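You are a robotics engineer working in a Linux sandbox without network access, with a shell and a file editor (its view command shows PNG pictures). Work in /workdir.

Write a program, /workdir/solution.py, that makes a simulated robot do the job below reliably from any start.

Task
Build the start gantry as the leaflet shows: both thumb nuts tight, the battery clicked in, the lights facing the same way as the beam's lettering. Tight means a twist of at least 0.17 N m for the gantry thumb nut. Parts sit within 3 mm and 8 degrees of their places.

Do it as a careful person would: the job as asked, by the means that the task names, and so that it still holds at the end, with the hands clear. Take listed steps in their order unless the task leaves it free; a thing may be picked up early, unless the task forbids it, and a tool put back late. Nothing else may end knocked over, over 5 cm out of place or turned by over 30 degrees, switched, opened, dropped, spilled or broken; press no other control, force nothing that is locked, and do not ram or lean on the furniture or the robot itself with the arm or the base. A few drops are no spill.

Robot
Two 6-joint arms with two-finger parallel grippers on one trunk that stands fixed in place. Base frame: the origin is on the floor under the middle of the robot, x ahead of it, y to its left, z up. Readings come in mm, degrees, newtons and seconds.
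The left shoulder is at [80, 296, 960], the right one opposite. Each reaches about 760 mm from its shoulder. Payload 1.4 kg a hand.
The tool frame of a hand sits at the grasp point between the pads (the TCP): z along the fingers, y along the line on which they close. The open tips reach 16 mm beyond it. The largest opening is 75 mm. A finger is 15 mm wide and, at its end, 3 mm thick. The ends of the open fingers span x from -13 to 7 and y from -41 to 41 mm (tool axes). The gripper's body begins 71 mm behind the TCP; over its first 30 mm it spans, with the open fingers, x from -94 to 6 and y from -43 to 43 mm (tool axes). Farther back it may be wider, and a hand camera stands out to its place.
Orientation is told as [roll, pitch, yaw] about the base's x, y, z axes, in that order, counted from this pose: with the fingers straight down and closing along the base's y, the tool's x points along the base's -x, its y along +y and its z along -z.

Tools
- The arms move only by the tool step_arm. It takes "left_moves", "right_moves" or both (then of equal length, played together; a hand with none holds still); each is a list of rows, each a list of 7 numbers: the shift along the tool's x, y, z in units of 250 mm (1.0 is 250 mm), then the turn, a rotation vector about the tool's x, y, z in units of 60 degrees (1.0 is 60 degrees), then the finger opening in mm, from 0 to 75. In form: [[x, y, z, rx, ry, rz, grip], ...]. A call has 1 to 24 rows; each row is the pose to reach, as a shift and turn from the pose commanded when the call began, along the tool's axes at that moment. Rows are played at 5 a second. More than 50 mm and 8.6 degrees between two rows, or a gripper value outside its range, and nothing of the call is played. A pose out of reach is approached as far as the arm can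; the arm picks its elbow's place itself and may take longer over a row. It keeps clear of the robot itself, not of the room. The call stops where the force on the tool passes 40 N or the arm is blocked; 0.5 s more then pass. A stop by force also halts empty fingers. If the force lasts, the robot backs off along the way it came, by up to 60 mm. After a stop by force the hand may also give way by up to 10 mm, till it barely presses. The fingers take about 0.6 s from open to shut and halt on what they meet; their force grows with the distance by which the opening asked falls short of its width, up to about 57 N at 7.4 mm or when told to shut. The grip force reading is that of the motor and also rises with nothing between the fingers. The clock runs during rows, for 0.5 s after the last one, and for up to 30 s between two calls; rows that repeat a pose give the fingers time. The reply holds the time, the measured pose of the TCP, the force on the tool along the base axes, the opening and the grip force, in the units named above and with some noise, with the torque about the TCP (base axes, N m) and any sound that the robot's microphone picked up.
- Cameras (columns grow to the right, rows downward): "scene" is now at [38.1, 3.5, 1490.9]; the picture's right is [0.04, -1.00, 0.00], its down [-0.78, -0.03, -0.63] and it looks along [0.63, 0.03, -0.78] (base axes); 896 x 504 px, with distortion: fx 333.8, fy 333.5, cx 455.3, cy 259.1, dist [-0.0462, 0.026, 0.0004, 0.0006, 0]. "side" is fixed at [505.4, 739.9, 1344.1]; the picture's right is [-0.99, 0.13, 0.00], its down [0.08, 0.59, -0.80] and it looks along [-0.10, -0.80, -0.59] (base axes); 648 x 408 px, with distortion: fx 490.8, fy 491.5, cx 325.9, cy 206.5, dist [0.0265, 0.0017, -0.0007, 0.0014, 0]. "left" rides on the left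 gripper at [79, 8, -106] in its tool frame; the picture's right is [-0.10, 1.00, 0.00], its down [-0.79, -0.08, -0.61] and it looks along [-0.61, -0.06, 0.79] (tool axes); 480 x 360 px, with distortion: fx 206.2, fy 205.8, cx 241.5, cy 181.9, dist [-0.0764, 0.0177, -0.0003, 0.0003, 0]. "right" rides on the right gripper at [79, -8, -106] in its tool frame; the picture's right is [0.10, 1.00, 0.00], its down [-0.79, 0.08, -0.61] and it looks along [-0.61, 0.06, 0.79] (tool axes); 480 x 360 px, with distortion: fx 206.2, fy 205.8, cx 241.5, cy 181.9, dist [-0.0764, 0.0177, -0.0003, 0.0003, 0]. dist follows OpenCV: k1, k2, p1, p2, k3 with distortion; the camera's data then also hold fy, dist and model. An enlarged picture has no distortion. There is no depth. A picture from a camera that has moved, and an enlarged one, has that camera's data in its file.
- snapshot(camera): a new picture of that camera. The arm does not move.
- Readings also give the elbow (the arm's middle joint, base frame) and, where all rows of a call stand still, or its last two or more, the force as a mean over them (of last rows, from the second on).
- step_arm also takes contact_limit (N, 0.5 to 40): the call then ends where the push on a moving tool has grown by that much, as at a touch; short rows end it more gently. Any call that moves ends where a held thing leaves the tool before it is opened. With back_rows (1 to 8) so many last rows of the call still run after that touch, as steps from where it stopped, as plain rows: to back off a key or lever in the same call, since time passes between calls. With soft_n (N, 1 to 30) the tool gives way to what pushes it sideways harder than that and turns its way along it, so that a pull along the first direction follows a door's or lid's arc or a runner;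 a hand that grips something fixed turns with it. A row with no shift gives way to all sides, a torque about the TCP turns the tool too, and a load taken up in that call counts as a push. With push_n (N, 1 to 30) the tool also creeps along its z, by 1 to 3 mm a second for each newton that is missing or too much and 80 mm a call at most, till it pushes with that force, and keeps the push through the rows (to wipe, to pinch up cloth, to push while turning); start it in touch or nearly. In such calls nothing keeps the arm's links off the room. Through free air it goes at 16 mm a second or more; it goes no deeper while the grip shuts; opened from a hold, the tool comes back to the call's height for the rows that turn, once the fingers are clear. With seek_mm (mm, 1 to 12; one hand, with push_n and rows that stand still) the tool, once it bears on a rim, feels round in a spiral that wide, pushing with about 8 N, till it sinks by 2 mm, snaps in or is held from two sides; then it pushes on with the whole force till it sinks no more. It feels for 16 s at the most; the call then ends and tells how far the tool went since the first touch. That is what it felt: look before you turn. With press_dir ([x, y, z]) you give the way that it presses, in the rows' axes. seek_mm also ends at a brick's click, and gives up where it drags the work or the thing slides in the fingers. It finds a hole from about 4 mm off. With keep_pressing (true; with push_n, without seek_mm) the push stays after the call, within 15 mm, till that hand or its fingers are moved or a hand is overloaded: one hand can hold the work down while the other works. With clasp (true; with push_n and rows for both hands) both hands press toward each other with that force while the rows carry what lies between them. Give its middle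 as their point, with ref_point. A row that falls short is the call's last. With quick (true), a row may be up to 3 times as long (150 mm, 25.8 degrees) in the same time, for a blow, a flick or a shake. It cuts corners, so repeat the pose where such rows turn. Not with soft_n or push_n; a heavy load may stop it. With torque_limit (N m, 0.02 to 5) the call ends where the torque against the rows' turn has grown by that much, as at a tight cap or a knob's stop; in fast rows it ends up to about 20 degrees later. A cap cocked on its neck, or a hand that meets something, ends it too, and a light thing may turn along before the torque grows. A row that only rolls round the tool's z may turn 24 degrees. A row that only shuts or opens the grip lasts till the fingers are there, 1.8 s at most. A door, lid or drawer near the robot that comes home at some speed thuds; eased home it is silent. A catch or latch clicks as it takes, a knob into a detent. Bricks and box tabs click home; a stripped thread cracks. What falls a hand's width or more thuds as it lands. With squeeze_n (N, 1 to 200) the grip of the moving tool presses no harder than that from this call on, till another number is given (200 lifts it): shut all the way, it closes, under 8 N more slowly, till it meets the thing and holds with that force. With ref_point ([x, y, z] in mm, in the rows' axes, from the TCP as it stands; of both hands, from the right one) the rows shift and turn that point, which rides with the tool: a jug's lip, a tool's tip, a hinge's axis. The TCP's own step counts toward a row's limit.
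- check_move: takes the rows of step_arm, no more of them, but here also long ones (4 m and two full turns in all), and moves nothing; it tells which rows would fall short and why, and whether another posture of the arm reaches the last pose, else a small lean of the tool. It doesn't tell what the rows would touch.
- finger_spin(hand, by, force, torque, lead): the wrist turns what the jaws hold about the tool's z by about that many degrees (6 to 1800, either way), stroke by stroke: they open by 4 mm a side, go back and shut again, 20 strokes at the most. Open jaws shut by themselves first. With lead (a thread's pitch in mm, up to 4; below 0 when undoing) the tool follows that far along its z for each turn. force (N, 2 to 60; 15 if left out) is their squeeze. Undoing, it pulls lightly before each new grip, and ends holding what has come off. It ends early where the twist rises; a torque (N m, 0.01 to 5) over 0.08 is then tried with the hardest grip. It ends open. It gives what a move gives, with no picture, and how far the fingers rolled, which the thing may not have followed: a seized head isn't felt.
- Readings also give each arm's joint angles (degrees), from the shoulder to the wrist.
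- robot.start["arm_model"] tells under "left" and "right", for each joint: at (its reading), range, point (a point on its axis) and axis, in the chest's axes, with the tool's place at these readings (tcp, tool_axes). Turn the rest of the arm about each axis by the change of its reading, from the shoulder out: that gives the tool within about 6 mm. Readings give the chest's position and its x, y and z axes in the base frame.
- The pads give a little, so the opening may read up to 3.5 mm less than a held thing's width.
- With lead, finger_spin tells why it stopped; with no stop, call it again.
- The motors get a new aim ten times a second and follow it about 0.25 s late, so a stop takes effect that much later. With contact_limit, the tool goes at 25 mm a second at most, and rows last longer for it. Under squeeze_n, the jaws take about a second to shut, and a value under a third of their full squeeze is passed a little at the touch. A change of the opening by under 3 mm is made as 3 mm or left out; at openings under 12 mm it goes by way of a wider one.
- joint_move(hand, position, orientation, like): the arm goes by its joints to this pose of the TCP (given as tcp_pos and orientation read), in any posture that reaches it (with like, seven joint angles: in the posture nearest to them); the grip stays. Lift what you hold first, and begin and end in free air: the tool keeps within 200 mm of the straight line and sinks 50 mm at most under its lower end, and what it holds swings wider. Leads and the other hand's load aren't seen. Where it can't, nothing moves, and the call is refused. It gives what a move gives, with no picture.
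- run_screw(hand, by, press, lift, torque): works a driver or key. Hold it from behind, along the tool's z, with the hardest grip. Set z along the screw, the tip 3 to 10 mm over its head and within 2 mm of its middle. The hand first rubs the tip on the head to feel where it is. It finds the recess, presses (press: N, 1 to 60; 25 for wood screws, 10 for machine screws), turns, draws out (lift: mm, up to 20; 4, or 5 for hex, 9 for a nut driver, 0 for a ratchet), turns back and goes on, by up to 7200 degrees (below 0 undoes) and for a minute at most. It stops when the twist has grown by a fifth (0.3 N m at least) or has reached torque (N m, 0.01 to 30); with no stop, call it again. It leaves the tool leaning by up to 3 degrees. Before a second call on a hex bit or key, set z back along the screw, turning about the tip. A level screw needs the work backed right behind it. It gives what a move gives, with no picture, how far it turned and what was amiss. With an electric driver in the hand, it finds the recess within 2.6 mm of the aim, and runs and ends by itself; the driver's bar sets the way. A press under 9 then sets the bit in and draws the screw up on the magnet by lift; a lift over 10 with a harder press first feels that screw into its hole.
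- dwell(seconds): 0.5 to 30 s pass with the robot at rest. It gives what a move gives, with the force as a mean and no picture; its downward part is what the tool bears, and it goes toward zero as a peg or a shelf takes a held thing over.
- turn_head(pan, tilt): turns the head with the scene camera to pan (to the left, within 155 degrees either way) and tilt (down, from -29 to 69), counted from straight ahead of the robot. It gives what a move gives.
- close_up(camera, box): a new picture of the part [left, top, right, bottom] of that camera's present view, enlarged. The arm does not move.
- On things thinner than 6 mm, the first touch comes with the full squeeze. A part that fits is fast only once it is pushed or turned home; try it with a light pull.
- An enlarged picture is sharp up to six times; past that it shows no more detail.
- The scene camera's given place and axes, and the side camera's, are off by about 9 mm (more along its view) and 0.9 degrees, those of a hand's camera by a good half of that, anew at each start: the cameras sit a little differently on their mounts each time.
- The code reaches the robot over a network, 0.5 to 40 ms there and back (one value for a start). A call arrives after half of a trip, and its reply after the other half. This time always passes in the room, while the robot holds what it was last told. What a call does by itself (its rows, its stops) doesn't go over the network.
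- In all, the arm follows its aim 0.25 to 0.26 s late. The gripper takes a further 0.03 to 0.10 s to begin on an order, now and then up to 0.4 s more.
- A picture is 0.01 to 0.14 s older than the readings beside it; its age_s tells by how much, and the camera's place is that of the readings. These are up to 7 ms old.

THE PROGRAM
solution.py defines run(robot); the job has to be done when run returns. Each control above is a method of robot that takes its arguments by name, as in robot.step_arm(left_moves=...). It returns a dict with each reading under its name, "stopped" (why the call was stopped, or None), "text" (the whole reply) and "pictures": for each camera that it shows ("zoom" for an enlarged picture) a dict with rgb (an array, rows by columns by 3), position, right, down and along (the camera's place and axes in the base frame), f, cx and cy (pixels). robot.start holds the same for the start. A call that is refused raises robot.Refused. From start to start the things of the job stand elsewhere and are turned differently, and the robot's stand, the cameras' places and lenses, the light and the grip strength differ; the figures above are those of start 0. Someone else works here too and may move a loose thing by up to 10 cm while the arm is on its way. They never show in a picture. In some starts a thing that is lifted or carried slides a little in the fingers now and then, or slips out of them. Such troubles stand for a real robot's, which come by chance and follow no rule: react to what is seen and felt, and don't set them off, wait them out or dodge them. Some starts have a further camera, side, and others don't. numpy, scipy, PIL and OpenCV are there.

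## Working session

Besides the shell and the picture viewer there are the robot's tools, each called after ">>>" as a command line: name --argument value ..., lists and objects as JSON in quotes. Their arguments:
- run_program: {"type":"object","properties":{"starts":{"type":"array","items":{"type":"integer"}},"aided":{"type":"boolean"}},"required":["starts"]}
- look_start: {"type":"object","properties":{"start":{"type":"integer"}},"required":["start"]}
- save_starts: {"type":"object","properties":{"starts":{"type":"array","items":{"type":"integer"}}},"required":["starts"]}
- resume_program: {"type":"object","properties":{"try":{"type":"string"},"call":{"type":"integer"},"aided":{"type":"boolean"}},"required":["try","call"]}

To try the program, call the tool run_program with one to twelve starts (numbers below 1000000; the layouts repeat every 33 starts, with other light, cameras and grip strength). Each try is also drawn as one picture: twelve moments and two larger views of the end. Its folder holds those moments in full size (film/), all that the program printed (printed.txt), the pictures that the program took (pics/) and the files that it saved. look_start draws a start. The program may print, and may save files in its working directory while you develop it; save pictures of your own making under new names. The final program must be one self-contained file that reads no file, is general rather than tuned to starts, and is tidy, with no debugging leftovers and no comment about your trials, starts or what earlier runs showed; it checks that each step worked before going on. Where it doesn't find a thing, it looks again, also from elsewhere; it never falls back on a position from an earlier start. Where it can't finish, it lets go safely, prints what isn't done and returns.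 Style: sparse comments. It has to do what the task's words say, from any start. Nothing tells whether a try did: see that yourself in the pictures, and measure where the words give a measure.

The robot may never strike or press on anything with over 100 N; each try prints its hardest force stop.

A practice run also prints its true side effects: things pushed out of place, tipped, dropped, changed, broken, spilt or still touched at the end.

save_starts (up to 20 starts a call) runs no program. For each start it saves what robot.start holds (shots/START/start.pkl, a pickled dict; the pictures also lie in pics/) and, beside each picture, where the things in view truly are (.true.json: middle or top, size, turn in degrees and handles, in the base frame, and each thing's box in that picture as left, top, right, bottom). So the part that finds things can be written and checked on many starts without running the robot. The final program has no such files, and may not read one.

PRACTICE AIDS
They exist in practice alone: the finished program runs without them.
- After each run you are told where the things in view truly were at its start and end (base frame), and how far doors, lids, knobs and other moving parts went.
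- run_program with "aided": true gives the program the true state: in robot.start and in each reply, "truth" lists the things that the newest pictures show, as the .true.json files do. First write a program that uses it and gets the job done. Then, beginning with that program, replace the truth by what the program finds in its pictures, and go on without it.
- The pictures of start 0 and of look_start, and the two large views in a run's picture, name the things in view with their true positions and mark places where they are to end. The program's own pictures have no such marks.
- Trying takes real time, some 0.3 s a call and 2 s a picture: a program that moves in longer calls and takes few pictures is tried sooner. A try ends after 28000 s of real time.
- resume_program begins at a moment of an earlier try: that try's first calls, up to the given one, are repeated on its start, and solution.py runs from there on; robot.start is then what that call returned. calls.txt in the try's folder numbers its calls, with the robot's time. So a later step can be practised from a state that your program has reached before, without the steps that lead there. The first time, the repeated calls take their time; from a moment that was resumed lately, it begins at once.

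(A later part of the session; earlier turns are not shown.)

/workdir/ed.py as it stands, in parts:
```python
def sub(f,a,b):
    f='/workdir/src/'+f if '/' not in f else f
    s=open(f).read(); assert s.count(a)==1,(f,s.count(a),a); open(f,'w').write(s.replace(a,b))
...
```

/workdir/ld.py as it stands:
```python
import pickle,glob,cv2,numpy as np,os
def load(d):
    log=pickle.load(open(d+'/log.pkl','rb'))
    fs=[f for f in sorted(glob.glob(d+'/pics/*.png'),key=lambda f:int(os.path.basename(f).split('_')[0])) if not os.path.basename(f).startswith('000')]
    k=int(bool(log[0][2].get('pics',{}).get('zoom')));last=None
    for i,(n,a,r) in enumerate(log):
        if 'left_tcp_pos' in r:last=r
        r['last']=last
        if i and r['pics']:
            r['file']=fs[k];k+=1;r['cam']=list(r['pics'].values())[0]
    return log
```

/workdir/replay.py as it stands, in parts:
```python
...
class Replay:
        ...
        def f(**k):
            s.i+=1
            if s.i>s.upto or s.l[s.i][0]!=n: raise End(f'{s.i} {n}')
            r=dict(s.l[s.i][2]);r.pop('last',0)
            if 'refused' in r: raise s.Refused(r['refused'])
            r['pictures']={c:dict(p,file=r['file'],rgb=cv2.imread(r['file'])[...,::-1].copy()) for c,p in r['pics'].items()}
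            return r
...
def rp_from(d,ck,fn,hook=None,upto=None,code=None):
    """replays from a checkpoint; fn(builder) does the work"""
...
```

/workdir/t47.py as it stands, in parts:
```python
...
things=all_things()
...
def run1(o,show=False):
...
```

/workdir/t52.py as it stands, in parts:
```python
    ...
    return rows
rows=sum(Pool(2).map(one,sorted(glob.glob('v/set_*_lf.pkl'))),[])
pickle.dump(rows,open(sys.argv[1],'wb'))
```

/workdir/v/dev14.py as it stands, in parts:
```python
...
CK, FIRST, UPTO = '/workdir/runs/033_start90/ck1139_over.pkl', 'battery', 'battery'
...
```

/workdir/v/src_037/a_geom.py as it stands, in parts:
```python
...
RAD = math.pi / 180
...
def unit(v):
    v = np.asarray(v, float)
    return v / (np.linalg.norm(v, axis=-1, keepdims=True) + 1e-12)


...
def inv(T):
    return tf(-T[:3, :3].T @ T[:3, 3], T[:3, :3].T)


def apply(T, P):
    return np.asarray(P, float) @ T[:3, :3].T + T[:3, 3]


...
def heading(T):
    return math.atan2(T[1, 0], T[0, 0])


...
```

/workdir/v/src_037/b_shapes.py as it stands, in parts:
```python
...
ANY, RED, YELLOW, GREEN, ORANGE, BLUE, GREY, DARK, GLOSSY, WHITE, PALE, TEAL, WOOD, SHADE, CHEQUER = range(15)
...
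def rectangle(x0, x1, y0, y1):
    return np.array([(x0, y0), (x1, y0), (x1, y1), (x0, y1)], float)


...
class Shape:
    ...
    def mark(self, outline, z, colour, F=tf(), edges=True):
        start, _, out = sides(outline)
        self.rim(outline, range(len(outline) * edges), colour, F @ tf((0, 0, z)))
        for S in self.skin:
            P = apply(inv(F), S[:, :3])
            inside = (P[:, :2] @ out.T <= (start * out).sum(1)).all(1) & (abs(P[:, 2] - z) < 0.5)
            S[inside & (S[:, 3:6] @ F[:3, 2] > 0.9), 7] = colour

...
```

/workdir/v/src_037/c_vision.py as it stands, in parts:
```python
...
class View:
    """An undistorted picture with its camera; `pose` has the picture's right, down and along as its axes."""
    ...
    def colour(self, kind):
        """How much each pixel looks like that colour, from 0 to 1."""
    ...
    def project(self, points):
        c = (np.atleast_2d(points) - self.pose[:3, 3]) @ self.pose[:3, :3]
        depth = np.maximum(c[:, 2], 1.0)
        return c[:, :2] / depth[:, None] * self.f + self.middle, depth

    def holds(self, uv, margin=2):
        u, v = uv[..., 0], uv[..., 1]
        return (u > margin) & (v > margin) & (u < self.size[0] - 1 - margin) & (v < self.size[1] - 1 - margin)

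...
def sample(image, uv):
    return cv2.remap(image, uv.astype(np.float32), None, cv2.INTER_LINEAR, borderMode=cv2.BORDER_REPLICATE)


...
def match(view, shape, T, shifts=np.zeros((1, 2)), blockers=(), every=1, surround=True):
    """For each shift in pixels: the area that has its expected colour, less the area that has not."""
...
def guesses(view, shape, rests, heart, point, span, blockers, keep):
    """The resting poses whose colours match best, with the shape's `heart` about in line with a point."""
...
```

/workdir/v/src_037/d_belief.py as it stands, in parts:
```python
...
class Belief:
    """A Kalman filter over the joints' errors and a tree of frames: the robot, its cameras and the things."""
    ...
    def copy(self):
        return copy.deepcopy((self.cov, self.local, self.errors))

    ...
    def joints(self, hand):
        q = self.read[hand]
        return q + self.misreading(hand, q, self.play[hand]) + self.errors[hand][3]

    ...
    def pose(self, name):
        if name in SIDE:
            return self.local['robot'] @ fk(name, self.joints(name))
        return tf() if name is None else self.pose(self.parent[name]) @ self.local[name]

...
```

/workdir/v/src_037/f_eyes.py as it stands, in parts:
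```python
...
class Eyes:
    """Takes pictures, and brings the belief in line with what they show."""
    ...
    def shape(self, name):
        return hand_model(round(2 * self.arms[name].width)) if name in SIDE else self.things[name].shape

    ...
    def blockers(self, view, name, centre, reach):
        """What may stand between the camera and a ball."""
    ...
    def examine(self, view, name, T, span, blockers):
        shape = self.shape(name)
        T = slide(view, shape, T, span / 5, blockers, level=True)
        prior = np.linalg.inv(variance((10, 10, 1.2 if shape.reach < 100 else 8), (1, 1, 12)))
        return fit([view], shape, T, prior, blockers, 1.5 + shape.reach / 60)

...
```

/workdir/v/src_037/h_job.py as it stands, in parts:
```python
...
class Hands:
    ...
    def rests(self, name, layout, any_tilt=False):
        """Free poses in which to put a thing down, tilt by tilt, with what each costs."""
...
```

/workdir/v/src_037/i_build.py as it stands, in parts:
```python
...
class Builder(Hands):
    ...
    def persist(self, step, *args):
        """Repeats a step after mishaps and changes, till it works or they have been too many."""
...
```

View /workdir/v/m.png

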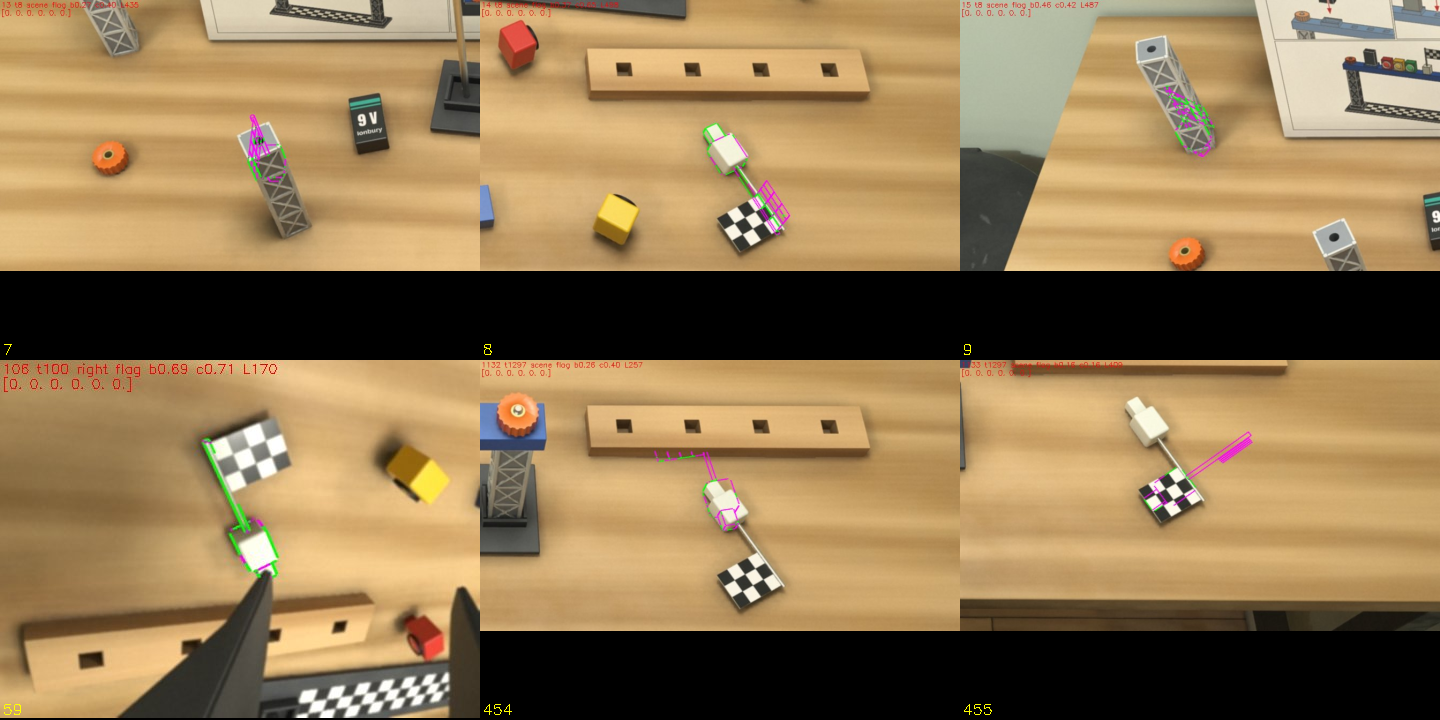

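View /workdir/runs/037_start138/film.png

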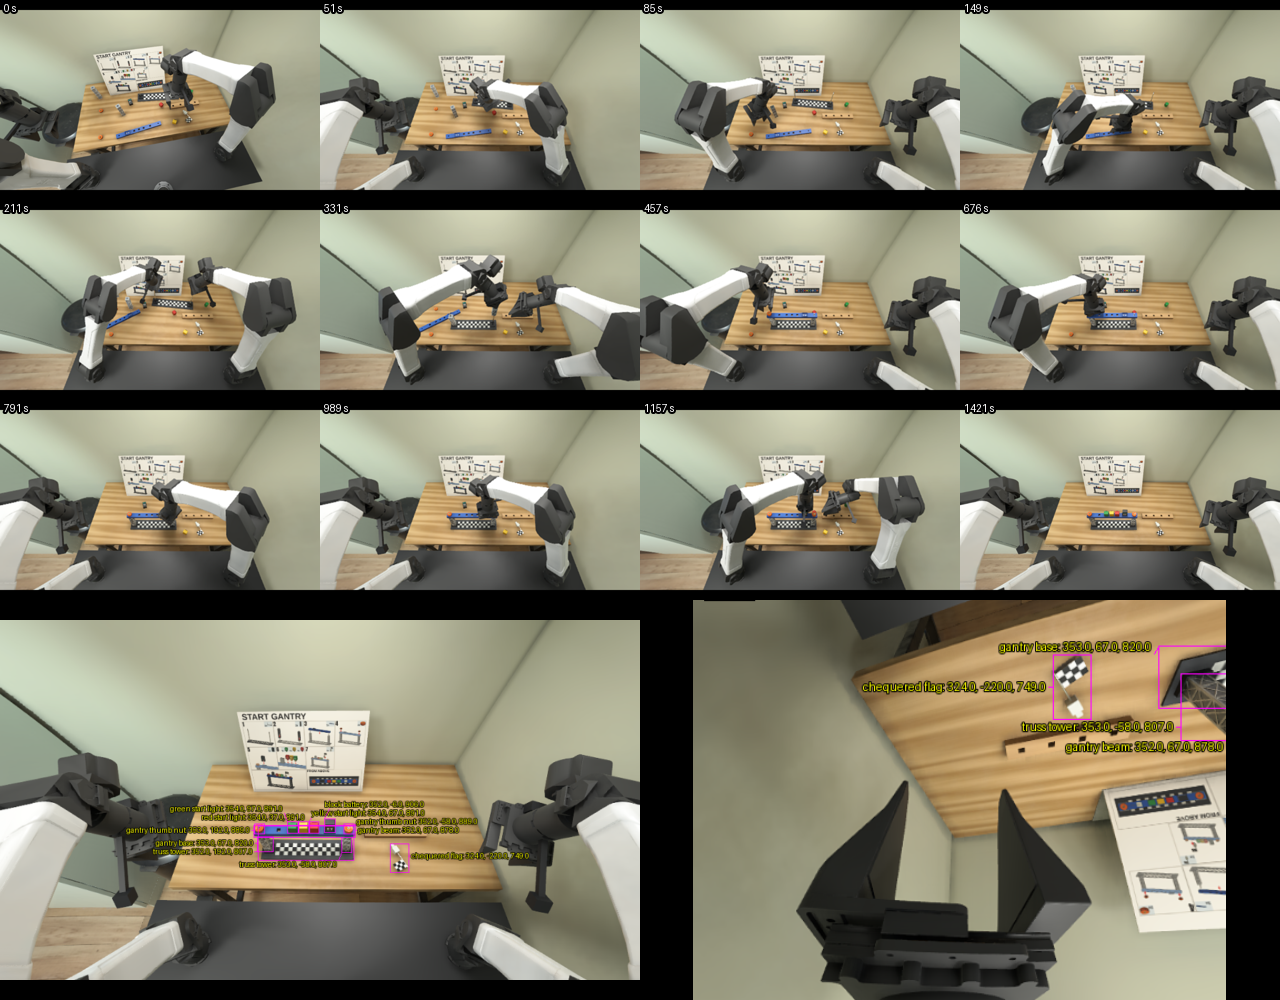

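```bash
cd /workdir && grep -n "def flag_shape" -A28 src/b_shapes.py; cat t49.py; cat t47.py; cat t53.py; ls v/set_*
```

```text
221:def flag_shape():
222-    s = Shape(1.0, 2.0)
223-    p = D('peg', 5.0)
224-    s.box(-p, p, -p, p, 0, PEG, PALE, radius=D('pegr', 0.5))
225-    s.box(-D('fw', 9), D('fw', 9), -D('fw', 9), D('fw', 9), D('f0', PEG), D('f1', 34.0), PALE, radius=D('fr', 1.5))
226-    s.prism(ring(D('poler', 1.5), 8), D('f1', 34.0), D('pole1', 88), ANY)
227-    x0, x1, z0, z1 = D('cx0', 1.2), D('cx1', 37.3), D('cz0', 59), D('cz1', 86)
228-    s.box(x0, x1, -0.4, 0.4, z0, z1, PALE, edges=False)
229-    for F, sign in ((FRONT, 1), (BACK, -1)):
230-        for i, j in itertools.product(range(4), range(3)):
231-            a, b = sorted(sign * (x0 + (x1 - x0) * k / 4) for k in (i, i + 1))
232-            s.mark(rectangle(a, b, z0 + (z1 - z0) * j / 3, z0 + (z1 - z0) * (j + 1) / 3), 0.4, ANY, F)
233-    return s.done()
234-
235-
236-def hand_shape(width):
237-    """The fingers at this opening and the gripper's body, in the tool's frame."""
238-    s = Shape(1.0, 4.0)
239-    stations = ((-62, -80, 1, 25), (-45, D('b3', -56.2), D('i3', 2.4), D('t3', 21.7)), (D('z2', -11.1), D('b2', -29.7), D('i2', 1.0), D('t2', 7.55)),
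240-                (D('z1', 2.4), D('b1', -16.9), D('i1', 0.12), D('t1', 5.15)), (16, D('b0', -4.65), D('i0', 0.13), D('t0', 2.7)))
241-    for side in (1, -1):
242-        rings = [lifted(rectangle(back, 6.5, *sorted(side * (width / 2 + np.array(faces)))), z)
243-                 for z, back, *faces in stations]
244-        for k in range(4):
245-            s.loft(rings[k], rings[k + 1], DARK, edges=k > 0, capped=k == 3)
246-    s.box(-94, 12, -width / 2 - 26, width / 2 + 26, -95, -54, ANY, edges=False)
247-    return s.done()
248-
249-
"""t49.py RUN_startS: dump the state at each measure/identify of the lights and the flag, from the red light's step on"""
import sys,pickle,copy,glob,os,numpy as np
import replay
d=sys.argv[1]
out=[]
def hook(g):
    os.makedirs(f'/tmp/rp_{d}',exist_ok=True)
    E=g['Eyes']; pic=E.picture
    def picture(s,*a,**k):
        v=pic(s,*a,**k); v.rec=s.robot.log[-1][2]; v.wood0=v.wood; return v
    E.picture=picture
    for fn in ('measure','identify'):
        def wrap(f,fn=fn):
            def w(s,views,name,*a,**k):
                if name.endswith(('light','flag')):
                    vs=views if fn=='measure' else [views]
                    out.append(dict(fn=fn,name=name,a=copy.deepcopy(a),k=copy.deepcopy(k),n=len(s.robot.log),k0=getattr(s,'k',0)+1,belief=copy.deepcopy(s.belief.__dict__),known=list(s.known),
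                        width={h:x.width for h,x in s.arms.items()},views=[(v.camera,v.rec['file'],v.rec['pics']['zoom'],v.wood0) for v in vs]))
                return f(s,views,name,*a,**k)
            return w
        setattr(E,fn,wrap(getattr(E,fn)))
    E.trace=lambda s,*a: setattr(s,'k',getattr(s,'k',0)+1)
    g['checkpoint']=lambda *a:None
ck=int(os.path.basename(sorted(glob.glob(f'runs/{d}/ck*stepredlight.pkl'))[0])[2:6])
def work(j):
    for n in ('red light','green light','yellow light','flag'): j.persist(j.step,n)
    j.persist(j.stand_down)
    for n in ('battery','red light','green light','yellow light','flag'): j.persist(j.step,n)
try: replay.rp_from('runs/'+d,ck,work,hook)
except Exception as e: print('exc',repr(e))
pickle.dump(out,open(f'v/set_{d}_lf.pkl','wb'));print(d,len(out))
"""t47.py setfile..: re-evaluates dumped measure/identify calls with the current src"""
from dev import *
import types
things=all_things()
SC=np.array([1,1,1,RAD,RAD,RAD])
def run1(o,show=False):
    b=Belief();b.__dict__.update(copy.deepcopy(o['belief']))
    e=Eyes.__new__(Eyes);e.belief=b;e.things=things;e.known=list(o['known']);e.phantoms=[];e.surprise=0;e.lens_votes=collections.Counter()
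    e.arms={h:types.SimpleNamespace(width=w,q=b.joints(h)) for h,w in o['width'].items()}
    vs=[]
    for cam,f,p,wood in o['views']:
        v=View(dict(p,rgb=cv2.imread(f)[...,::-1].copy()),b.pose(cam),wood);v.camera=cam;vs.append(v)
    got=[];e.trace=lambda views,name,best,bl,*a:got.append((best,bl))
    T0=b.pose(o['name'])if o['name'] in b.local else None
    r=getattr(e,o['fn'])(vs if o['fn']=='measure' else vs[0],o['name'],*o['a'],**o['k'])
    if not got: return None
    f,bl=got[-1]
    off=gap(f.pose@nearest_twin(things[o['name']],f.pose,T0),T0)/SC if T0 is not None else 0*SC
    return f,off,r if o['fn']=='measure' else 'id',vs[0],bl
if __name__=='__main__':
  for s in sys.argv[1:]:
    s,_,lim=s.partition(':');print(s)
    for o in pickle.load(open(f'v/set_{s}.pkl','rb'))[:int(lim or 99)]:
        x=run1(o)
        if x: f,off,r,v,_=x;print(f"f{o['k0']:03d} {v.camera[:5]} b{f.backed:.2f} c{f.coloured:.2f} L{f.length:.0f} {off.round(1)} {r}")
import pickle,numpy as np
rows=pickle.load(open('v/lf_new.pkl','rb'))
F=[r for r in rows if r[2]=='flag']
old=pickle.load(open('v/flagcol.pkl','rb'))
print('flag False old',sum(not r[-1] for r in old),'new',sum(not r[7] for r in F),len(F), 'backed',np.mean([r[3] for r in old]),np.mean([r[4] for r in F]))
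for r in F:
    if not r[7]: print(r[0],r[1],r[3],f'b{r[4]:.2f} c{r[5]:.2f} L{r[6]:.0f}',r[8].round(1))
L=[r for r in rows if r[2]!='flag']
print('light False',sum(not r[7] for r in L),len(L))
for r in L:
    if not r[7]: print(r[0],r[1],r[2],r[3],f'b{r[4]:.2f} c{r[5]:.2f} L{r[6]:.0f}',r[8].round(1))
for lo,hi in ((.15,.3),(.3,.45),(.45,.7),(.7,1.1)):
  for s,n in ((-1,'front'),(1,'back')):
    x=np.array([r[11] for r in L if r[7] and lo<r[9]*s<=hi and r[10]>=6 and not(r[0]=='036_start117' and r[2][0]=='g')])
    if len(x): print(lo,hi,n,len(x),np.percentile(x,[0,2,10,50,90,98,100]).round(2))
print([(r[3],round(r[9],2),int(r[10]),round(float(r[11]),2)) for r in L if r[0]=='036_start117' and r[2][0]=='g'])
v/set_026_start33_battery.pkl
v/set_026_start36_battery.pkl
v/set_026_start39_battery.pkl
v/set_026_start45_battery.pkl
v/set_030_start37_lf.pkl
v/set_031_start49_lf.pkl
v/set_031_start59_lf.pkl
v/set_031_start65_lf.pkl
v/set_031_start66_lf.pkl
v/set_031_start67_battery.pkl
v/set_031_start67_lf.pkl
v/set_031_start68_lf.pkl
v/set_031_start73_lf.pkl
v/set_031_start75_battery.pkl
v/set_031_start75_lf.pkl
v/set_031_start82_battery.pkl
v/set_031_start82_lf.pkl
v/set_031_start92_lf.pkl
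v/set_031_start98_lf.pkl
v/set_033_start90_battery.pkl
v/set_033_start90_lf.pkl
v/set_036_start110_lf.pkl
v/set_036_start111_lf.pkl
v/set_036_start114_lf.pkl
v/set_036_start117_lf.pkl
v/set_036_start120_lf.pkl
```

```bash
cd /workdir && sed -n 1,135p src/b_shapes.py; cat t46.py
```

```text
# ---------------------------------------------------------------- the parts' shapes

ANY, RED, YELLOW, GREEN, ORANGE, BLUE, GREY, DARK, GLOSSY, WHITE, PALE, TEAL, WOOD, SHADE, CHEQUER = range(15)


def ring(radius, n=24, centre=(0, 0)):
    a = np.arange(n) * 2 * math.pi / n
    return np.c_[np.cos(a), np.sin(a)] * radius + centre


def rectangle(x0, x1, y0, y1):
    return np.array([(x0, y0), (x1, y0), (x1, y1), (x0, y1)], float)


def sides(outline):
    """Start, vector and outward normal of each side of an anticlockwise outline."""
    d = np.roll(outline, -1, 0) - outline
    return outline, d, unit(np.c_[d[:, 1], -d[:, 0]])


def lifted(xy, z):
    xy = np.atleast_2d(xy)
    return np.c_[xy, np.full(len(xy), float(z))]


class Shape:
    """Convex solids and painted marks, sampled along their edges and over their skin; true within `rough` mm.

    A face that is seen flatter than `gloss` (a sine) mirrors the background and vanishes in it."""

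    def __init__(self, step, grain, rough=0.2, gloss=0.0):
        self.step, self.grain, self.rough, self.gloss = step, grain, rough, gloss
        self.hulls, self.blocks, self.edges, self.skin = [], [], [], []

    def line(self, F, a, b, n1, n2, out, colour, radius=0.0, crease=True):
        length = np.linalg.norm(b - a)
        n = max(1, round(length / self.step))
        R = F[:3, :3]
        rest = np.r_[R @ unit(b - a), R @ n1, R @ n2, R @ out, radius, crease, colour, length / n, len(self.edges)]
        points = apply(F, a + np.outer((np.arange(n) + 0.5) / n, b - a))
        self.edges.append(np.c_[points, np.tile(rest, (n, 1))])

    def patch(self, F, corner, u, v, normal, colour, outline=None):
        nu, nv = (max(1, round(np.linalg.norm(d) / self.grain)) for d in (u, v))
        a, b = (g.reshape(-1, 1) for g in np.meshgrid((np.arange(nu) + 0.5) / nu, (np.arange(nv) + 0.5) / nv))
        P = corner + a * u + b * v
        if outline is not None:
            start, _, out = sides(outline)
            P = P[(P[:, :2] @ out.T <= (start * out).sum(1)).all(1)]
        rest = np.r_[F[:3, :3] @ normal, np.linalg.norm(np.cross(u, v)) / (nu * nv), colour]
        self.skin.append(np.c_[apply(F, P), np.tile(rest, (len(P), 1))])

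    def prism(self, outline, z0, z1, colour, F=tf(), radius=0.0, edges=True, block=True):
        start, d, out = sides(outline)
        lo, hi = outline.min(0), outline.max(0)
        normals = np.vstack([lifted(out, 0), EZ, -EZ]) @ F[:3, :3].T
        offsets = np.r_[(start * out).sum(1), z1, -z0] - 0.3 * radius - 0.15
        self.hulls.append((normals, offsets + normals @ F[:3, 3]))
        if block:
            self.blocks.append((F @ tf(np.r_[(lo + hi) / 2, (z0 + z1) / 2]), np.r_[hi - lo, z1 - z0] / 2))
        for z, n in ((z0, -EZ), (z1, EZ)):
            self.patch(F, np.r_[lo, z], (hi - lo)[0] * EX, (hi - lo)[1] * EY, n, colour, outline)
        core = outline - radius * (out + np.roll(out, 1, 0))
        out = lifted(out, 0)
        for i, (a, b) in enumerate(zip(core, np.roll(core, -1, 0))):
            self.patch(F, np.r_[start[i], z0], np.r_[d[i], 0], (z1 - z0) * EZ, out[i], colour)
            if edges:
                low, high, sharp = z0 + radius, z1 - radius, radius < 0.7
                for z, n in ((low, -EZ), (high, EZ)):
                    self.line(F, np.r_[a, z], np.r_[b, z], out[i], n, out[i] + n, colour, radius, sharp)
                self.line(F, np.r_[a, low], np.r_[a, high], out[i], out[i - 1], out[i] + out[i - 1], colour,
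                          radius, sharp and len(outline) == 4)

    def box(self, x0, x1, y0, y1, z0, z1, colour, **more):
        self.prism(rectangle(x0, x1, y0, y1), z0, z1, colour, **more)

    def loft(self, low, high, colour, edges=True, capped=False):
        """A tapering block between two anticlockwise quadrangles."""
        rise, run = high - low, np.roll(low, -1, 0) - low
        out = unit(np.cross(run, rise))
        normals = np.vstack([out, -EZ, EZ])
        self.hulls.append((normals, (normals * np.vstack([low, low[0], high[0]])).sum(1) - 0.15))
        for i in range(4 * edges):
            top = high[(i + 1) % 4] - high[i]
            taper = (run[i] - top) / 2
            self.patch(tf(), low[i] + taper / 2, (run[i] + top) / 2, rise[i] - taper, out[i], colour)
            self.line(tf(), low[i], high[i], out[i], out[i - 1], out[i] + out[i - 1], colour, crease=False)
            if capped:
                self.line(tf(), high[i], high[(i + 1) % 4], out[i], EZ, out[i] + EZ, colour, crease=False)

    def rim(self, outline, which, colour, F):
        start, d, out = (lifted(v, 0) for v in sides(outline))
        for i in which:
            self.line(F, start[i], start[i] + d[i], EZ, EZ, out[i], colour)

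    def mark(self, outline, z, colour, F=tf(), edges=True):
        start, _, out = sides(outline)
        self.rim(outline, range(len(outline) * edges), colour, F @ tf((0, 0, z)))
        for S in self.skin:
            P = apply(inv(F), S[:, :3])
            inside = (P[:, :2] @ out.T <= (start * out).sum(1)).all(1) & (abs(P[:, 2] - z) < 0.5)
            S[inside & (S[:, 3:6] @ F[:3, 2] > 0.9), 7] = colour

    def socket(self, x, half, wall, z0, z1, colour, edges=True):
        a, b = half
        self.box(x - a - wall, x + a + wall, -b - wall, -b, z0, z1, colour, edges=False)
        self.box(x - a - wall, x + a + wall, b, b + wall, z0, z1, colour, edges=False)
        self.box(x - a - wall, x - a, -b, b, z0, z1, colour, edges=False)
        self.box(x + a, x + a + wall, -b, b, z0, z1, colour, edges=False)
        start, d, out = (lifted(v, 0) for v in sides(rectangle(x - a - wall, x + a + wall, -b - wall, b + wall)))
        for i, corner in enumerate(start + z1 * EZ if edges else ()):
            self.line(tf(), corner, corner + d[i], out[i], EZ, out[i] + EZ, colour)
            self.line(tf(), corner - (z1 - z0) * EZ, corner, out[i], out[i - 1], out[i] + out[i - 1], colour)

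    def done(self):
        self.edges, self.skin = np.vstack([np.zeros((0, 20))] + self.edges), np.vstack(self.skin)
        self.normals = np.vstack([n for n, _ in self.hulls])
        self.offsets = np.concatenate([d for _, d in self.hulls])
        self.firsts = np.cumsum([0] + [len(d) for _, d in self.hulls[:-1]])
        self.corners = np.vstack([apply(T, half * CUBE) for T, half in self.blocks])
        self.centre = (self.corners.min(0) + self.corners.max(0)) / 2
        self.reach = np.linalg.norm(self.corners - self.centre, axis=1).max()
        return self

    def hides(self, points, eye):
        """Which of the points this shape hides from the eye; both are given in its frame."""
        if not len(points):
            return np.zeros(0, bool)
        height = points @ self.normals.T - self.offsets
        rate = (eye - points) @ self.normals.T
        t = -height / np.where(abs(rate) < 1e-9, 1e-9, rate)
        enter = np.maximum.reduceat(np.where(rate < 0, t, 0), self.firsts, axis=1)
        leave = np.minimum.reduceat(np.where(rate >= 0, t, 1), self.firsts, axis=1)
"""t46.py RUN_startS NAME: dump the state at each measure/identify of NAME"""
import sys,pickle,copy,numpy as np
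from replay import rp
d,part=sys.argv[1],sys.argv[2]
out=[]
def hook(g):
    E=g['Eyes']; pic=E.picture
    def picture(s,*a,**k):
        v=pic(s,*a,**k); v.rec=s.robot.log[-1][2]; v.wood0=v.wood; return v
    E.picture=picture
    for fn in ('measure','identify'):
        def wrap(f,fn=fn):
            def w(s,views,name,*a,**k):
                if name.startswith(part):
                    vs=views if fn=='measure' else [views]
                    out.append(dict(fn=fn,name=name,a=copy.deepcopy(a),k=copy.deepcopy(k),n=len(s.robot.log),k0=getattr(s,'k',0)+1,belief=copy.deepcopy(s.belief.__dict__),known=list(s.known),
                        width={h:x.width for h,x in s.arms.items()},views=[(v.camera,v.rec['file'],v.rec['pics']['zoom'],v.wood0) for v in vs]))
                return f(s,views,name,*a,**k)
            return w
        setattr(E,fn,wrap(getattr(E,fn)))
    E.trace=lambda s,*a: setattr(s,'k',getattr(s,'k',0)+1)
from replay import rp_from
if len(sys.argv)>3: rp_from('runs/'+d,int(sys.argv[3]),lambda j:j.persist(j.step,part),hook,upto=int(sys.argv[4]))
else: rp('runs/'+d,hook)
pickle.dump(out,open(f'v/set_{d}_{part}.pkl','wb'));print(d,len(out))
```

```bash
cd /workdir && cat replay.py | head -70; cat > t61.py <<'E'
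"""t61.py RUN_startS NAME CK STEP: dump identify/measure calls of NAME from a checkpoint for a step"""
import sys,pickle,copy,os,numpy as np
import replay
d,part,ck,step=sys.argv[1:5]
out=[]
def hook(g):
    os.makedirs(f'/tmp/rp_{d}',exist_ok=True)
    E=g['Eyes']; pic=E.picture
    def picture(s,*a,**k):
        v=pic(s,*a,**k); v.rec=s.robot.log[-1][2]; v.wood0=v.wood; return v
    E.picture=picture
    for fn in ('measure','identify'):
        def wrap(f,fn=fn):
            def w(s,views,name,*a,**k):
                if name.startswith(part):
                    vs=views if fn=='measure' else [views]
                    out.append(dict(fn=fn,name=name,a=copy.deepcopy(a),k=copy.deepcopy(k),n=len(s.robot.log),k0=getattr(s,'k',0)+1,belief=copy.deepcopy(s.belief.__dict__),known=list(s.known),
                        width={h:x.width for h,x in s.arms.items()},views=[(v.camera,v.rec['file'],v.rec['pics']['zoom'],v.wood0) for v in vs]))
                return f(s,views,name,*a,**k)
            return w
        setattr(E,fn,wrap(getattr(E,fn)))
    E.trace=lambda s,*a: setattr(s,'k',getattr(s,'k',0)+1)
    g['checkpoint']=lambda *a:None
def work(j):
    for s in step.split(','):
        j.persist(getattr(j,s)) if hasattr(j,s) else j.persist(j.step,s)
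try: replay.rp_from('runs/'+d,int(ck),work,hook)
except Exception as e: print('exc',repr(e))
pickle.dump(out,open(f'v/set_{d}_{part}{ck}.pkl','wb'));print(d,len(out))
E
python3 t61.py 037_start138 flag 53 make_room 2>&1 | tail -5
```

```text
"""Replays a run's logged replies against its own solution.py (or the current one): rp(dir, hook)"""
import pickle,glob,os,sys,cv2,numpy as np,tempfile
from ld import load
class End(BaseException): pass
class Replay:
    class Refused(Exception): pass
    def __init__(s,d,upto=None):
        s.d=os.path.abspath(d);s.l=load(s.d);s.i=0;s.upto=upto or len(s.l)-1
        s.start=dict(s.l[0][2]);s.start['pictures']={c:dict(p,rgb=cv2.imread(f'{s.d}/pics/000_{c}.png')[...,::-1].copy()) for c,p in s.start['pics'].items() if c!='zoom'}
    def __getattr__(s,n):
        def f(**k):
            s.i+=1
            if s.i>s.upto or s.l[s.i][0]!=n: raise End(f'{s.i} {n}')
            r=dict(s.l[s.i][2]);r.pop('last',0)
            if 'refused' in r: raise s.Refused(r['refused'])
            r['pictures']={c:dict(p,file=r['file'],rgb=cv2.imread(r['file'])[...,::-1].copy()) for c,p in r['pics'].items()}
            return r
        return f
def rp(d,hook=None,upto=None,code=None):
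    r=Replay(d,upto);g={'__name__':'x'};src=open(code or d+'/solution.py').read();exec(compile(src,'solution.py','exec'),g)
    g['Log'].save=lambda s:None
    for c in ('Hands',):
        init=g[c].__init__
        def keep(s,*a,init=init): g['J']=s;init(s,*a)
        g[c].__init__=keep
    if hook: hook(g)
    here=os.getcwd();os.makedirs('/workdir/v/rp',exist_ok=True);os.chdir('/workdir/v/rp');[os.remove(f) for f in glob.glob('*')]
    try: g['run'](r)
    except End as e: print('replay ended at',e)
    finally: os.chdir(here)
    return g
def rp_from(d,ck,fn,hook=None,upto=None,code=None):
    """replays from a checkpoint; fn(builder) does the work"""
    r=Replay(d,upto);g={'__name__':'x'};exec(compile(open(code or d+'/solution.py').read(),'solution.py','exec'),g)
    g['Log'].save=lambda s:None
    if hook: hook(g)
    ck=os.path.abspath(glob.glob(f'{d}/ck{ck:04d}_*')[0]);here=os.getcwd();os.makedirs('/workdir/v/rp',exist_ok=True);os.chdir('/workdir/v/rp');[os.remove(f) for f in glob.glob('*')]
    log,j=g['resumed'](r,ck);r.i=log.before;g['J']=j
    try: fn(j)
    except End as e: print('replay ended at',e)
    finally: os.chdir(here)
    return g
037_start138 28
```

```bash
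cd /workdir && cat > t62.py <<'E'
from t47 import *
import t47
np.set_printoptions(precision=2,suppress=True,linewidth=150)
S=pickle.load(open('v/set_037_start138_flag53.pkl','rb'))
th=things['flag']
def tilt(T): return int(np.argmax([R[2]@T[2,:3] for R,_ in th.rests]))
for o in S:
    if o['fn']!='identify' or o['k0'] not in (31,59): continue
    b=Belief();b.__dict__.update(copy.deepcopy(o['belief']))
    e=Eyes.__new__(Eyes);e.belief=b;e.things=things;e.known=list(o['known']);e.phantoms=[];e.surprise=0;e.lens_votes=collections.Counter()
    e.arms={h:types.SimpleNamespace(width=w,q=b.joints(h)) for h,w in o['width'].items()}
    cam,f,p,wood=o['views'][0]
    v=View(dict(p,rgb=cv2.imread(f)[...,::-1].copy()),b.pose(cam),wood);v.camera=cam
    point,span=o['a'][:2]
    print(o['k0'],cam,point,span)
    bl=e.blockers(v,'flag',point,th.shape.reach+span)
    for T in guesses(v,th.shape,th.rests,th.spine.mean(0),point,span,bl,30):
        f=e.examine(v,'flag',T,span,bl)
        print(tilt(T),f'{heading(T[:3,:3]@th.rests[tilt(T)][0].T)/RAD:.0f}',match(v,th.shape,T,blockers=bl),f'-> s{f.score:.0f} b{f.backed:.2f} c{f.coloured:.2f} L{f.length:.0f}')
    cv2.imwrite(f'v/col{o["k0"]}.png',np.hstack([v.image[...,::-1].clip(0,255),np.repeat(v.colour(PALE)[...,None],3,2)*255]).astype(np.uint8))
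E
python3 t62.py
```

```text
31 right camera [591.85 486.   762.  ] 21.649295311057692
4 50 (array([250.]), np.float64(671.3824944038562)) -> s-213 b0.03 c0.34 L494
0 -161 (array([245.16]), np.float64(788.0530598496508)) -> s-250 b0.04 c0.29 L584
0 99 (array([212.42]), np.float64(751.6461741777638)) -> s-236 b0.03 c0.27 L544
4 12 (array([251.76]), np.float64(636.309470892827)) -> s-26 b0.09 c0.41 L115
4 112 (array([199.06]), np.float64(759.1086545306974)) -> s-79 b0.07 c0.26 L224
1 12 (array([255.15]), np.float64(559.6432169523756)) -> s-170 b0.04 c0.63 L432
0 -74 (array([225.27]), np.float64(786.6765821605546)) -> s-256 b0.03 c0.29 L583
0 25 (array([192.91]), np.float64(771.7637399823695)) -> s-256 b0.03 c0.27 L577
2 124 (array([224.5]), np.float64(565.3761685744618)) -> s-122 b0.05 c0.56 L317
1 -174 (array([275.46]), np.float64(539.8355772984668)) -> s-172 b0.01 c0.50 L392
2 -62 (array([226.22]), np.float64(593.6731113245829)) -> s-138 b0.14 c0.46 L418
0 137 (array([162.27]), np.float64(700.9952203877966)) -> s-267 b0.08 c0.20 L654
0 -124 (array([141.83]), np.float64(666.5550013456261)) -> s-210 b0.03 c0.22 L472
0 -12 (array([127.18]), np.float64(655.7827657128137)) -> s-299 b0.03 c0.20 L654
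4 161 (array([107.23]), np.float64(635.6372632121818)) -> s-54 b0.05 c0.21 L144
3 -161 (array([179.16]), np.float64(666.4120967922943)) -> s-248 b0.01 c0.24 L535
3 -62 (array([176.08]), np.float64(678.9953680218571)) -> s-260 b0.02 c0.27 L568
3 50 (array([202.89]), np.float64(420.0458998118812)) -> s-147 b0.04 c0.62 L363
4 -99 (array([55.62]), np.float64(415.2180898817743)) -> s-17 b0.17 c0.07 L47
2 -149 (array([150.25]), np.float64(645.6448125617911)) -> s-52 b0.01 c0.22 L129
3 112 (array([139.41]), np.float64(632.6012280144057)) -> s-26 b0.10 c0.30 L97
1 -137 (array([147.6]), np.float64(657.3065880511864)) -> s-40 b0.14 c0.32 L156
1 50 (array([139.76]), np.float64(657.6698460712432)) -> s-193 b0.01 c0.20 L420
1 87 (array([167.66]), np.float64(664.5681342770107)) -> s-125 b0.01 c0.24 L284
1 -87 (array([171.37]), np.float64(694.3640620473984)) -> s-99 b0.02 c0.14 L220
2 25 (array([167.37]), np.float64(635.5840305937829)) -> s-77 b0.20 c0.26 L289
2 87 (array([141.59]), np.float64(653.5975517821859)) -> s-60 b0.08 c0.34 L178
3 0 (array([152.56]), np.float64(657.0805867074068)) -> s-242 b0.02 c0.20 L527
2 -99 (array([148.37]), np.float64(630.6565498474266)) -> s-37 b0.00 c0.21 L96
1 -25 (array([45.03]), np.float64(332.8331046515289)) -> s-33 b0.12 c0.33 L98
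```

```bash
cd /workdir && sed -i "s/ or o\['k0'\] not in (31,59)/ or o['k0'] not in (1,29)/" t62.py && python3 t62.py
```

```text
1 scene camera [ 351.85 -210.    762.  ] 21.649295311057692
1 124 (array([457.87]), np.float64(729.5159842944473)) -> s-93 b0.34 c0.50 L610
2 -62 (array([475.86]), np.float64(720.6345375726614)) -> s-69 b0.32 c0.80 L645
3 25 (array([399.89]), np.float64(739.631720746881)) -> s-43 b0.36 c0.66 L497
1 -62 (array([309.01]), np.float64(724.2095140267486)) -> s-48 b0.26 c0.44 L316
2 112 (array([310.34]), np.float64(733.6330856912857)) -> s-137 b0.18 c0.41 L503
4 50 (array([297.66]), np.float64(736.4056113910056)) -> s-100 b0.28 c0.44 L519
4 -161 (array([365.54]), np.float64(679.9488827509671)) -> s-48 b0.33 c0.64 L502
3 -149 (array([298.12]), np.float64(745.4195903832307)) -> s-124 b0.21 c0.40 L512
0 112 (array([299.98]), np.float64(518.8120774522359)) -> s-95 b0.23 c0.58 L418
1 -25 (array([257.27]), np.float64(707.9271530038218)) -> s-108 b0.18 c0.40 L411
0 -62 (array([238.62]), np.float64(548.3444383927427)) -> s-125 b0.17 c0.41 L427
3 -112 (array([246.27]), np.float64(732.2920859505222)) -> s-147 b0.18 c0.33 L524
2 149 (array([273.23]), np.float64(699.9081584240434)) -> s-228 b0.10 c0.40 L632
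4 87 (array([232.15]), np.float64(703.1629713757294)) -> s-189 b0.10 c0.27 L508
4 12 (array([203.16]), np.float64(688.6299055132453)) -> s-104 b0.21 c0.36 L426
4 -124 (array([224.3]), np.float64(740.295488072226)) -> s-189 b0.10 c0.32 L528
0 25 (array([230.41]), np.float64(540.6949183658872)) -> s-136 b0.16 c0.41 L450
2 -25 (array([218.75]), np.float64(712.4651259148606)) -> s-233 b0.09 c0.33 L610
0 -149 (array([224.11]), np.float64(551.7590460498399)) -> s-155 b0.12 c0.29 L439
1 161 (array([219.96]), np.float64(729.2321358175628)) -> s-222 b0.10 c0.33 L612
3 62 (array([210.69]), np.float64(722.2559646329852)) -> s-186 b0.11 c0.30 L526
0 174 (array([174.47]), np.float64(515.7396359403368)) -> s-116 b0.18 c0.37 L412
3 174 (array([184.26]), np.float64(705.0048651399519)) -> s-168 b0.09 c0.27 L447
1 -99 (array([166.74]), np.float64(678.151024877356)) -> s-52 b0.24 c0.28 L254
1 87 (array([188.26]), np.float64(697.6012565357947)) -> s-214 b0.14 c0.32 L641
4 124 (array([145.92]), np.float64(590.3050364530062)) -> s-173 b0.10 c0.19 L448
4 161 (array([175.86]), np.float64(581.4474614145716)) -> s-118 b0.20 c0.37 L457
4 -62 (array([159.8]), np.float64(607.2337742283773)) -> s-124 b0.17 c0.24 L413
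0 -99 (array([176.72]), np.float64(548.7438887514095)) -> s-146 b0.15 c0.34 L453
2 74 (array([143.65]), np.float64(658.1073715033211)) -> s-80 b0.16 c0.23 L272
29 right camera [ 335.85 -226.    762.  ] 21.649295311057692
3 25 (array([326.59]), np.float64(596.5634791842281)) -> s67 b0.69 c0.71 L170
1 112 (array([290.55]), np.float64(583.3021348644592)) -> s30 b0.57 c-0.26 L617
1 -74 (array([297.55]), np.float64(639.2597372895435)) -> s-9 b0.31 c0.44 L174
2 112 (array([245.69]), np.float64(638.3109332286226)) -> s-82 b0.24 c0.46 L407
4 12 (array([249.19]), np.float64(602.3475112944697)) -> s-28 b0.31 c0.34 L231
3 -161 (array([280.11]), np.float64(651.7310102282828)) -> s-56 b0.30 c0.33 L360
2 -74 (array([255.51]), np.float64(579.3294722847983)) -> s-105 b0.30 c0.39 L619
0 -124 (array([231.6]), np.float64(520.6669219710307)) -> s-35 b0.37 c0.18 L309
0 112 (array([246.01]), np.float64(543.8870154395087)) -> s-122 b0.22 c0.35 L492
0 -62 (array([239.03]), np.float64(506.73993502588417)) -> s-28 b0.31 c0.51 L246
0 62 (array([221.02]), np.float64(553.1804106320894)) -> s-98 b0.24 c0.44 L457
2 -37 (array([218.29]), np.float64(619.8706498966405)) -> s-219 b0.13 c0.31 L627
4 -161 (array([260.68]), np.float64(523.3746562957296)) -> s-93 b0.27 c0.32 L435
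0 149 (array([198.44]), np.float64(552.7297963574864)) -> s-158 b0.15 c0.51 L498
0 25 (array([224.39]), np.float64(529.8874200186116)) -> s-10 b0.32 c0.50 L162
0 -25 (array([220.36]), np.float64(557.3075094109141)) -> s-46 b0.26 c0.41 L269
0 -161 (array([250.96]), np.float64(519.8530704856566)) -> s-101 b0.25 c0.32 L422
1 -37 (array([196.41]), np.float64(606.2890239370486)) -> s-61 b0.22 c0.27 L264
4 50 (array([188.91]), np.float64(541.5140126104566)) -> s-98 b0.20 c0.29 L367
2 161 (array([163.32]), np.float64(702.233546851576)) -> s-222 b0.10 c0.22 L584
1 149 (array([181.34]), np.float64(643.620908593257)) -> s-188 b0.18 c0.30 L633
4 -124 (array([172.83]), np.float64(537.1829890976153)) -> s-148 b0.14 c0.35 L452
3 -124 (array([164.06]), np.float64(658.1152119522927)) -> s-145 b0.19 c0.20 L503
3 62 (array([140.08]), np.float64(669.9310381179647)) -> s-161 b0.14 c0.28 L488
4 87 (array([155.34]), np.float64(667.1652555284795)) -> s-200 b0.10 c0.13 L521
4 161 (array([124.61]), np.float64(654.0049067276611)) -> s-152 b0.18 c0.20 L507
2 0 (array([137.19]), np.float64(722.3373271724587)) -> s-203 b0.14 c0.19 L600
2 -112 (array([149.84]), np.float64(715.7618710402011)) -> s-179 b0.19 c0.20 L609
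2 62 (array([96.66]), np.float64(727.774652618092)) -> s-94 b0.16 c0.05 L281
1 -112 (array([96.39]), np.float64(740.6290408904363)) -> s-155 b0.16 c0.13 L472
```

```bash
cd /workdir && cat t52.py; cat > t63.py <<'E'
from t47 import *
import glob
# rectified cloth from many flag views
tiles=[];lab=[]
for f in sorted(glob.glob('v/set_*_lf.pkl')):
    S=[o for o in pickle.load(open(f,'rb')) if o['name']=='flag' and o['fn']=='measure']
    n=0
    for o in S[::3]:
        x=run1(o)
        if not x: continue
        ft,off,r,v,bl=x
        if not r or ft.backed<0.7: continue
        facing=unit(apply(inv(ft.pose),v.pose[:3,3])-(19,0,72))[1]
        if abs(facing)<0.45: continue
        X,Z=np.meshgrid(np.arange(-3,41,0.5),np.arange(90,55,-0.5))
        P=apply(ft.pose,np.c_[X.ravel(),0*X.ravel(),Z.ravel()])
        uv=v.project(P)[0].reshape(*X.shape,2)
        if not v.holds(uv).all(): continue
        t=sample(v.image,uv).clip(0,255).astype(np.uint8)[...,::-1].copy()
        cv2.putText(t,('F' if facing<0 else 'B')+v.camera[0],(0,10),0,.4,(0,0,255),1)
        tiles.append(t);n+=1
        if n>=4: break
while len(tiles)%12: tiles.append(0*tiles[0])
cv2.imwrite('v/m.png',np.vstack([np.hstack(tiles[i:i+12]) for i in range(0,len(tiles),12)]))
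E
time python3 t63.py
```

```text
"""lens evidence + flag results with the current src"""
from t47 import *
import glob
from multiprocessing import Pool
def ev(view,T,bl):
    facing=unit(apply(inv(T),view.pose[:3,3])-(0,0,26.6))[1]
    P=apply(T,[(x,12*np.sign(facing),z) for r in (9.3,5) for x,z in ring(r,24,(0,26.6))])
    uv=view.project(P)[0]
    ok=(view.holds(uv)&~view.hidden(P,bl)).reshape(2,-1).all(0)
    if ok.sum()<4: return facing,ok.sum(),np.nan,0
    a,b=sample(view.image,uv[None])[0].max(1).reshape(2,-1)[:,ok]
    return facing,ok.sum(),np.median(a/b),view.f/np.linalg.norm(T[:3,3]-view.pose[:3,3])
def one(f):
    rows=[]
    for o in pickle.load(open(f,'rb')):
        if o['fn']!='measure': continue
        x=run1(o)
        if not x: continue
        fit_,off,r,v,bl=x
        rows.append((f[6:-7],o['k0'],o['name'],v.camera[:5],fit_.backed,fit_.coloured,fit_.length,r,off)+(ev(v,fit_.pose,bl) if o['name']!='flag' else ()))
    return rows
rows=sum(Pool(2).map(one,sorted(glob.glob('v/set_*_lf.pkl'))),[])
pickle.dump(rows,open(sys.argv[1],'wb'))
real	0m8.800s
user	0m15.344s
sys	0m0.295s
```

View /workdir/v/m.png

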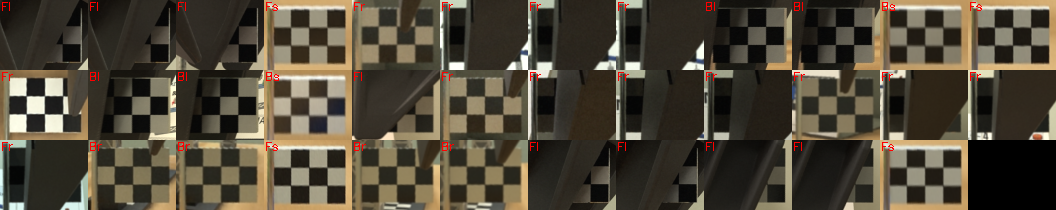

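```bash
cd /workdir && python3 t52.py v/lf_a.pkl && cat > p1.py <<'E'
from ed import *
sub('src/b_shapes.py',"""            s.mark(rectangle(a, b, z0 + (z1 - z0) * j / 3, z0 + (z1 - z0) * (j + 1) / 3), 0.4, ANY, F)
""","""            cell = rectangle(a, b, z0 + (z1 - z0) * j / 3, z0 + (z1 - z0) * (j + 1) / 3)
            s.mark(cell, 0.4, ANY, F)
            s.mark(cell, 0.4, GLOSSY if (i + j) % 2 else PALE, F, edges=False)
""")
E
python3 p1.py; cat dev.py | head -20; python3 t52.py v/lf_b.pkl; python3 t62.py | awk 'NR<8 || (NR>31 && NR<40)'; cat > t64.py <<'E'
import pickle,sys,numpy as np
A,B=(pickle.load(open(f,'rb')) for f in sys.argv[1:3])
for X in A,B:
    F=[r for r in X if r[2]=='flag']
    print(len(F),sum(not r[7] for r in F),np.mean([r[4] for r in F]),np.percentile([r[5] for r in F],[2,10,50,90]).round(2))
for a,b in zip(A,B):
    if a[2]=='flag' and (a[7]!=b[7] or abs(a[4]-b[4])>.08): print(a[:2],a[3],a[7],b[7],f'b{a[4]:.2f} {b[4]:.2f} c{a[5]:.2f} {b[5]:.2f}',a[8].round(1),b[8].round(1))
E
python3 t64.py v/lf_a.pkl v/lf_b.pkl
```

```text
import pickle,glob,os,sys,json,time
DIM={}
def D(n,v): return DIM.setdefault(n,v)
for f in sorted(glob.glob('/workdir/src/*.py')): exec(compile(open(f).read(),f,'exec'))
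from ld import load
from mont import mont
np.set_printoptions(precision=2,suppress=True,linewidth=200)
def campose(c):
    U,_,V=np.linalg.svd(np.array([c['right'],c['down'],c['along']]).T);return tf(c['position'],U@V)
def mkview(r,pose=None):
    c=dict(r['cam']);c['rgb']=cv2.imread(r['file'])[...,::-1].copy()
    if 'dist' in c:
        K=np.array([[c['f'],0,c['cx']],[0,c['fy'],c['cy']],[0,0,1]]);K2=K.copy();K2[1,1]=c['f'];c['rgb']=cv2.undistort(c['rgb'],K,np.array(c['dist'],float),None,K2)
    return View(c,campose(c) if pose is None else pose,(195,158,104))
def draw(view,items,up=1,blockers=(),crop=None):
    im=np.clip(view.image[...,::-1],0,255).astype(np.uint8).copy()
    if up!=1: im=cv2.resize(im,None,fx=up,fy=up,interpolation=cv2.INTER_CUBIC)
    al=[]
    for shape,T in items:
        e=seen_edges(view,shape,T,blockers,.5)
1 scene camera [ 351.85 -210.    762.  ] 21.649295311057692
1 124 (array([716.29]), np.float64(1609.7722914033238)) -> s285 b0.78 c0.84 L619
4 -161 (array([526.66]), np.float64(1051.0487149025905)) -> s-37 b0.34 c0.53 L502
2 -99 (array([433.03]), np.float64(1541.0091515694623)) -> s-149 b0.20 c0.34 L635
3 12 (array([427.56]), np.float64(1078.6420721665802)) -> s-96 b0.26 c0.44 L499
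1 -62 (array([108.29]), np.float64(929.9767742707157)) -> s-69 b0.26 c0.08 L316
0 124 (array([266.26]), np.float64(627.9146854883392)) -> s-100 b0.23 c0.31 L397
29 right camera [ 335.85 -226.    762.  ] 21.649295311057692
1 124 (array([793.43]), np.float64(1418.1479923222694)) -> s274 b0.81 c0.72 L612
2 -99 (array([663.75]), np.float64(1583.6315962103756)) -> s-105 b0.23 c0.46 L605
3 25 (array([352.52]), np.float64(726.1667281363455)) -> s69 b0.69 c0.64 L170
4 -174 (array([328.]), np.float64(879.9352414507312)) -> s-110 b0.23 c0.28 L476
1 -74 (array([288.54]), np.float64(648.2686658961808)) -> s-13 b0.31 c0.35 L174
4 12 (array([210.62]), np.float64(672.9286677735064)) -> s-30 b0.33 c0.26 L266
0 37 (array([211.38]), np.float64(508.23783797309557)) -> s-9 b0.33 c0.49 L163
360 8 0.7628744888196484 [-0.04  0.26  0.66  0.85]
360 9 0.7624125295908193 [-0.22  0.18  0.54  0.83]
('031_start59', 148) right True False b0.70 0.67 c0.37 0.35 [-3.4  2.  -1.8  0.2  1.5  0.4] [ 0.8  2.1 -3.9  0.4 16.9  0.1]
('036_start111', 124) right False False b0.58 0.45 c-0.35 -0.50 [-29.3   4.3   2.2   5.1  -1.5  -2.7] [-30.7   0.7  -0.1   0.2  -0.    3.1]
```

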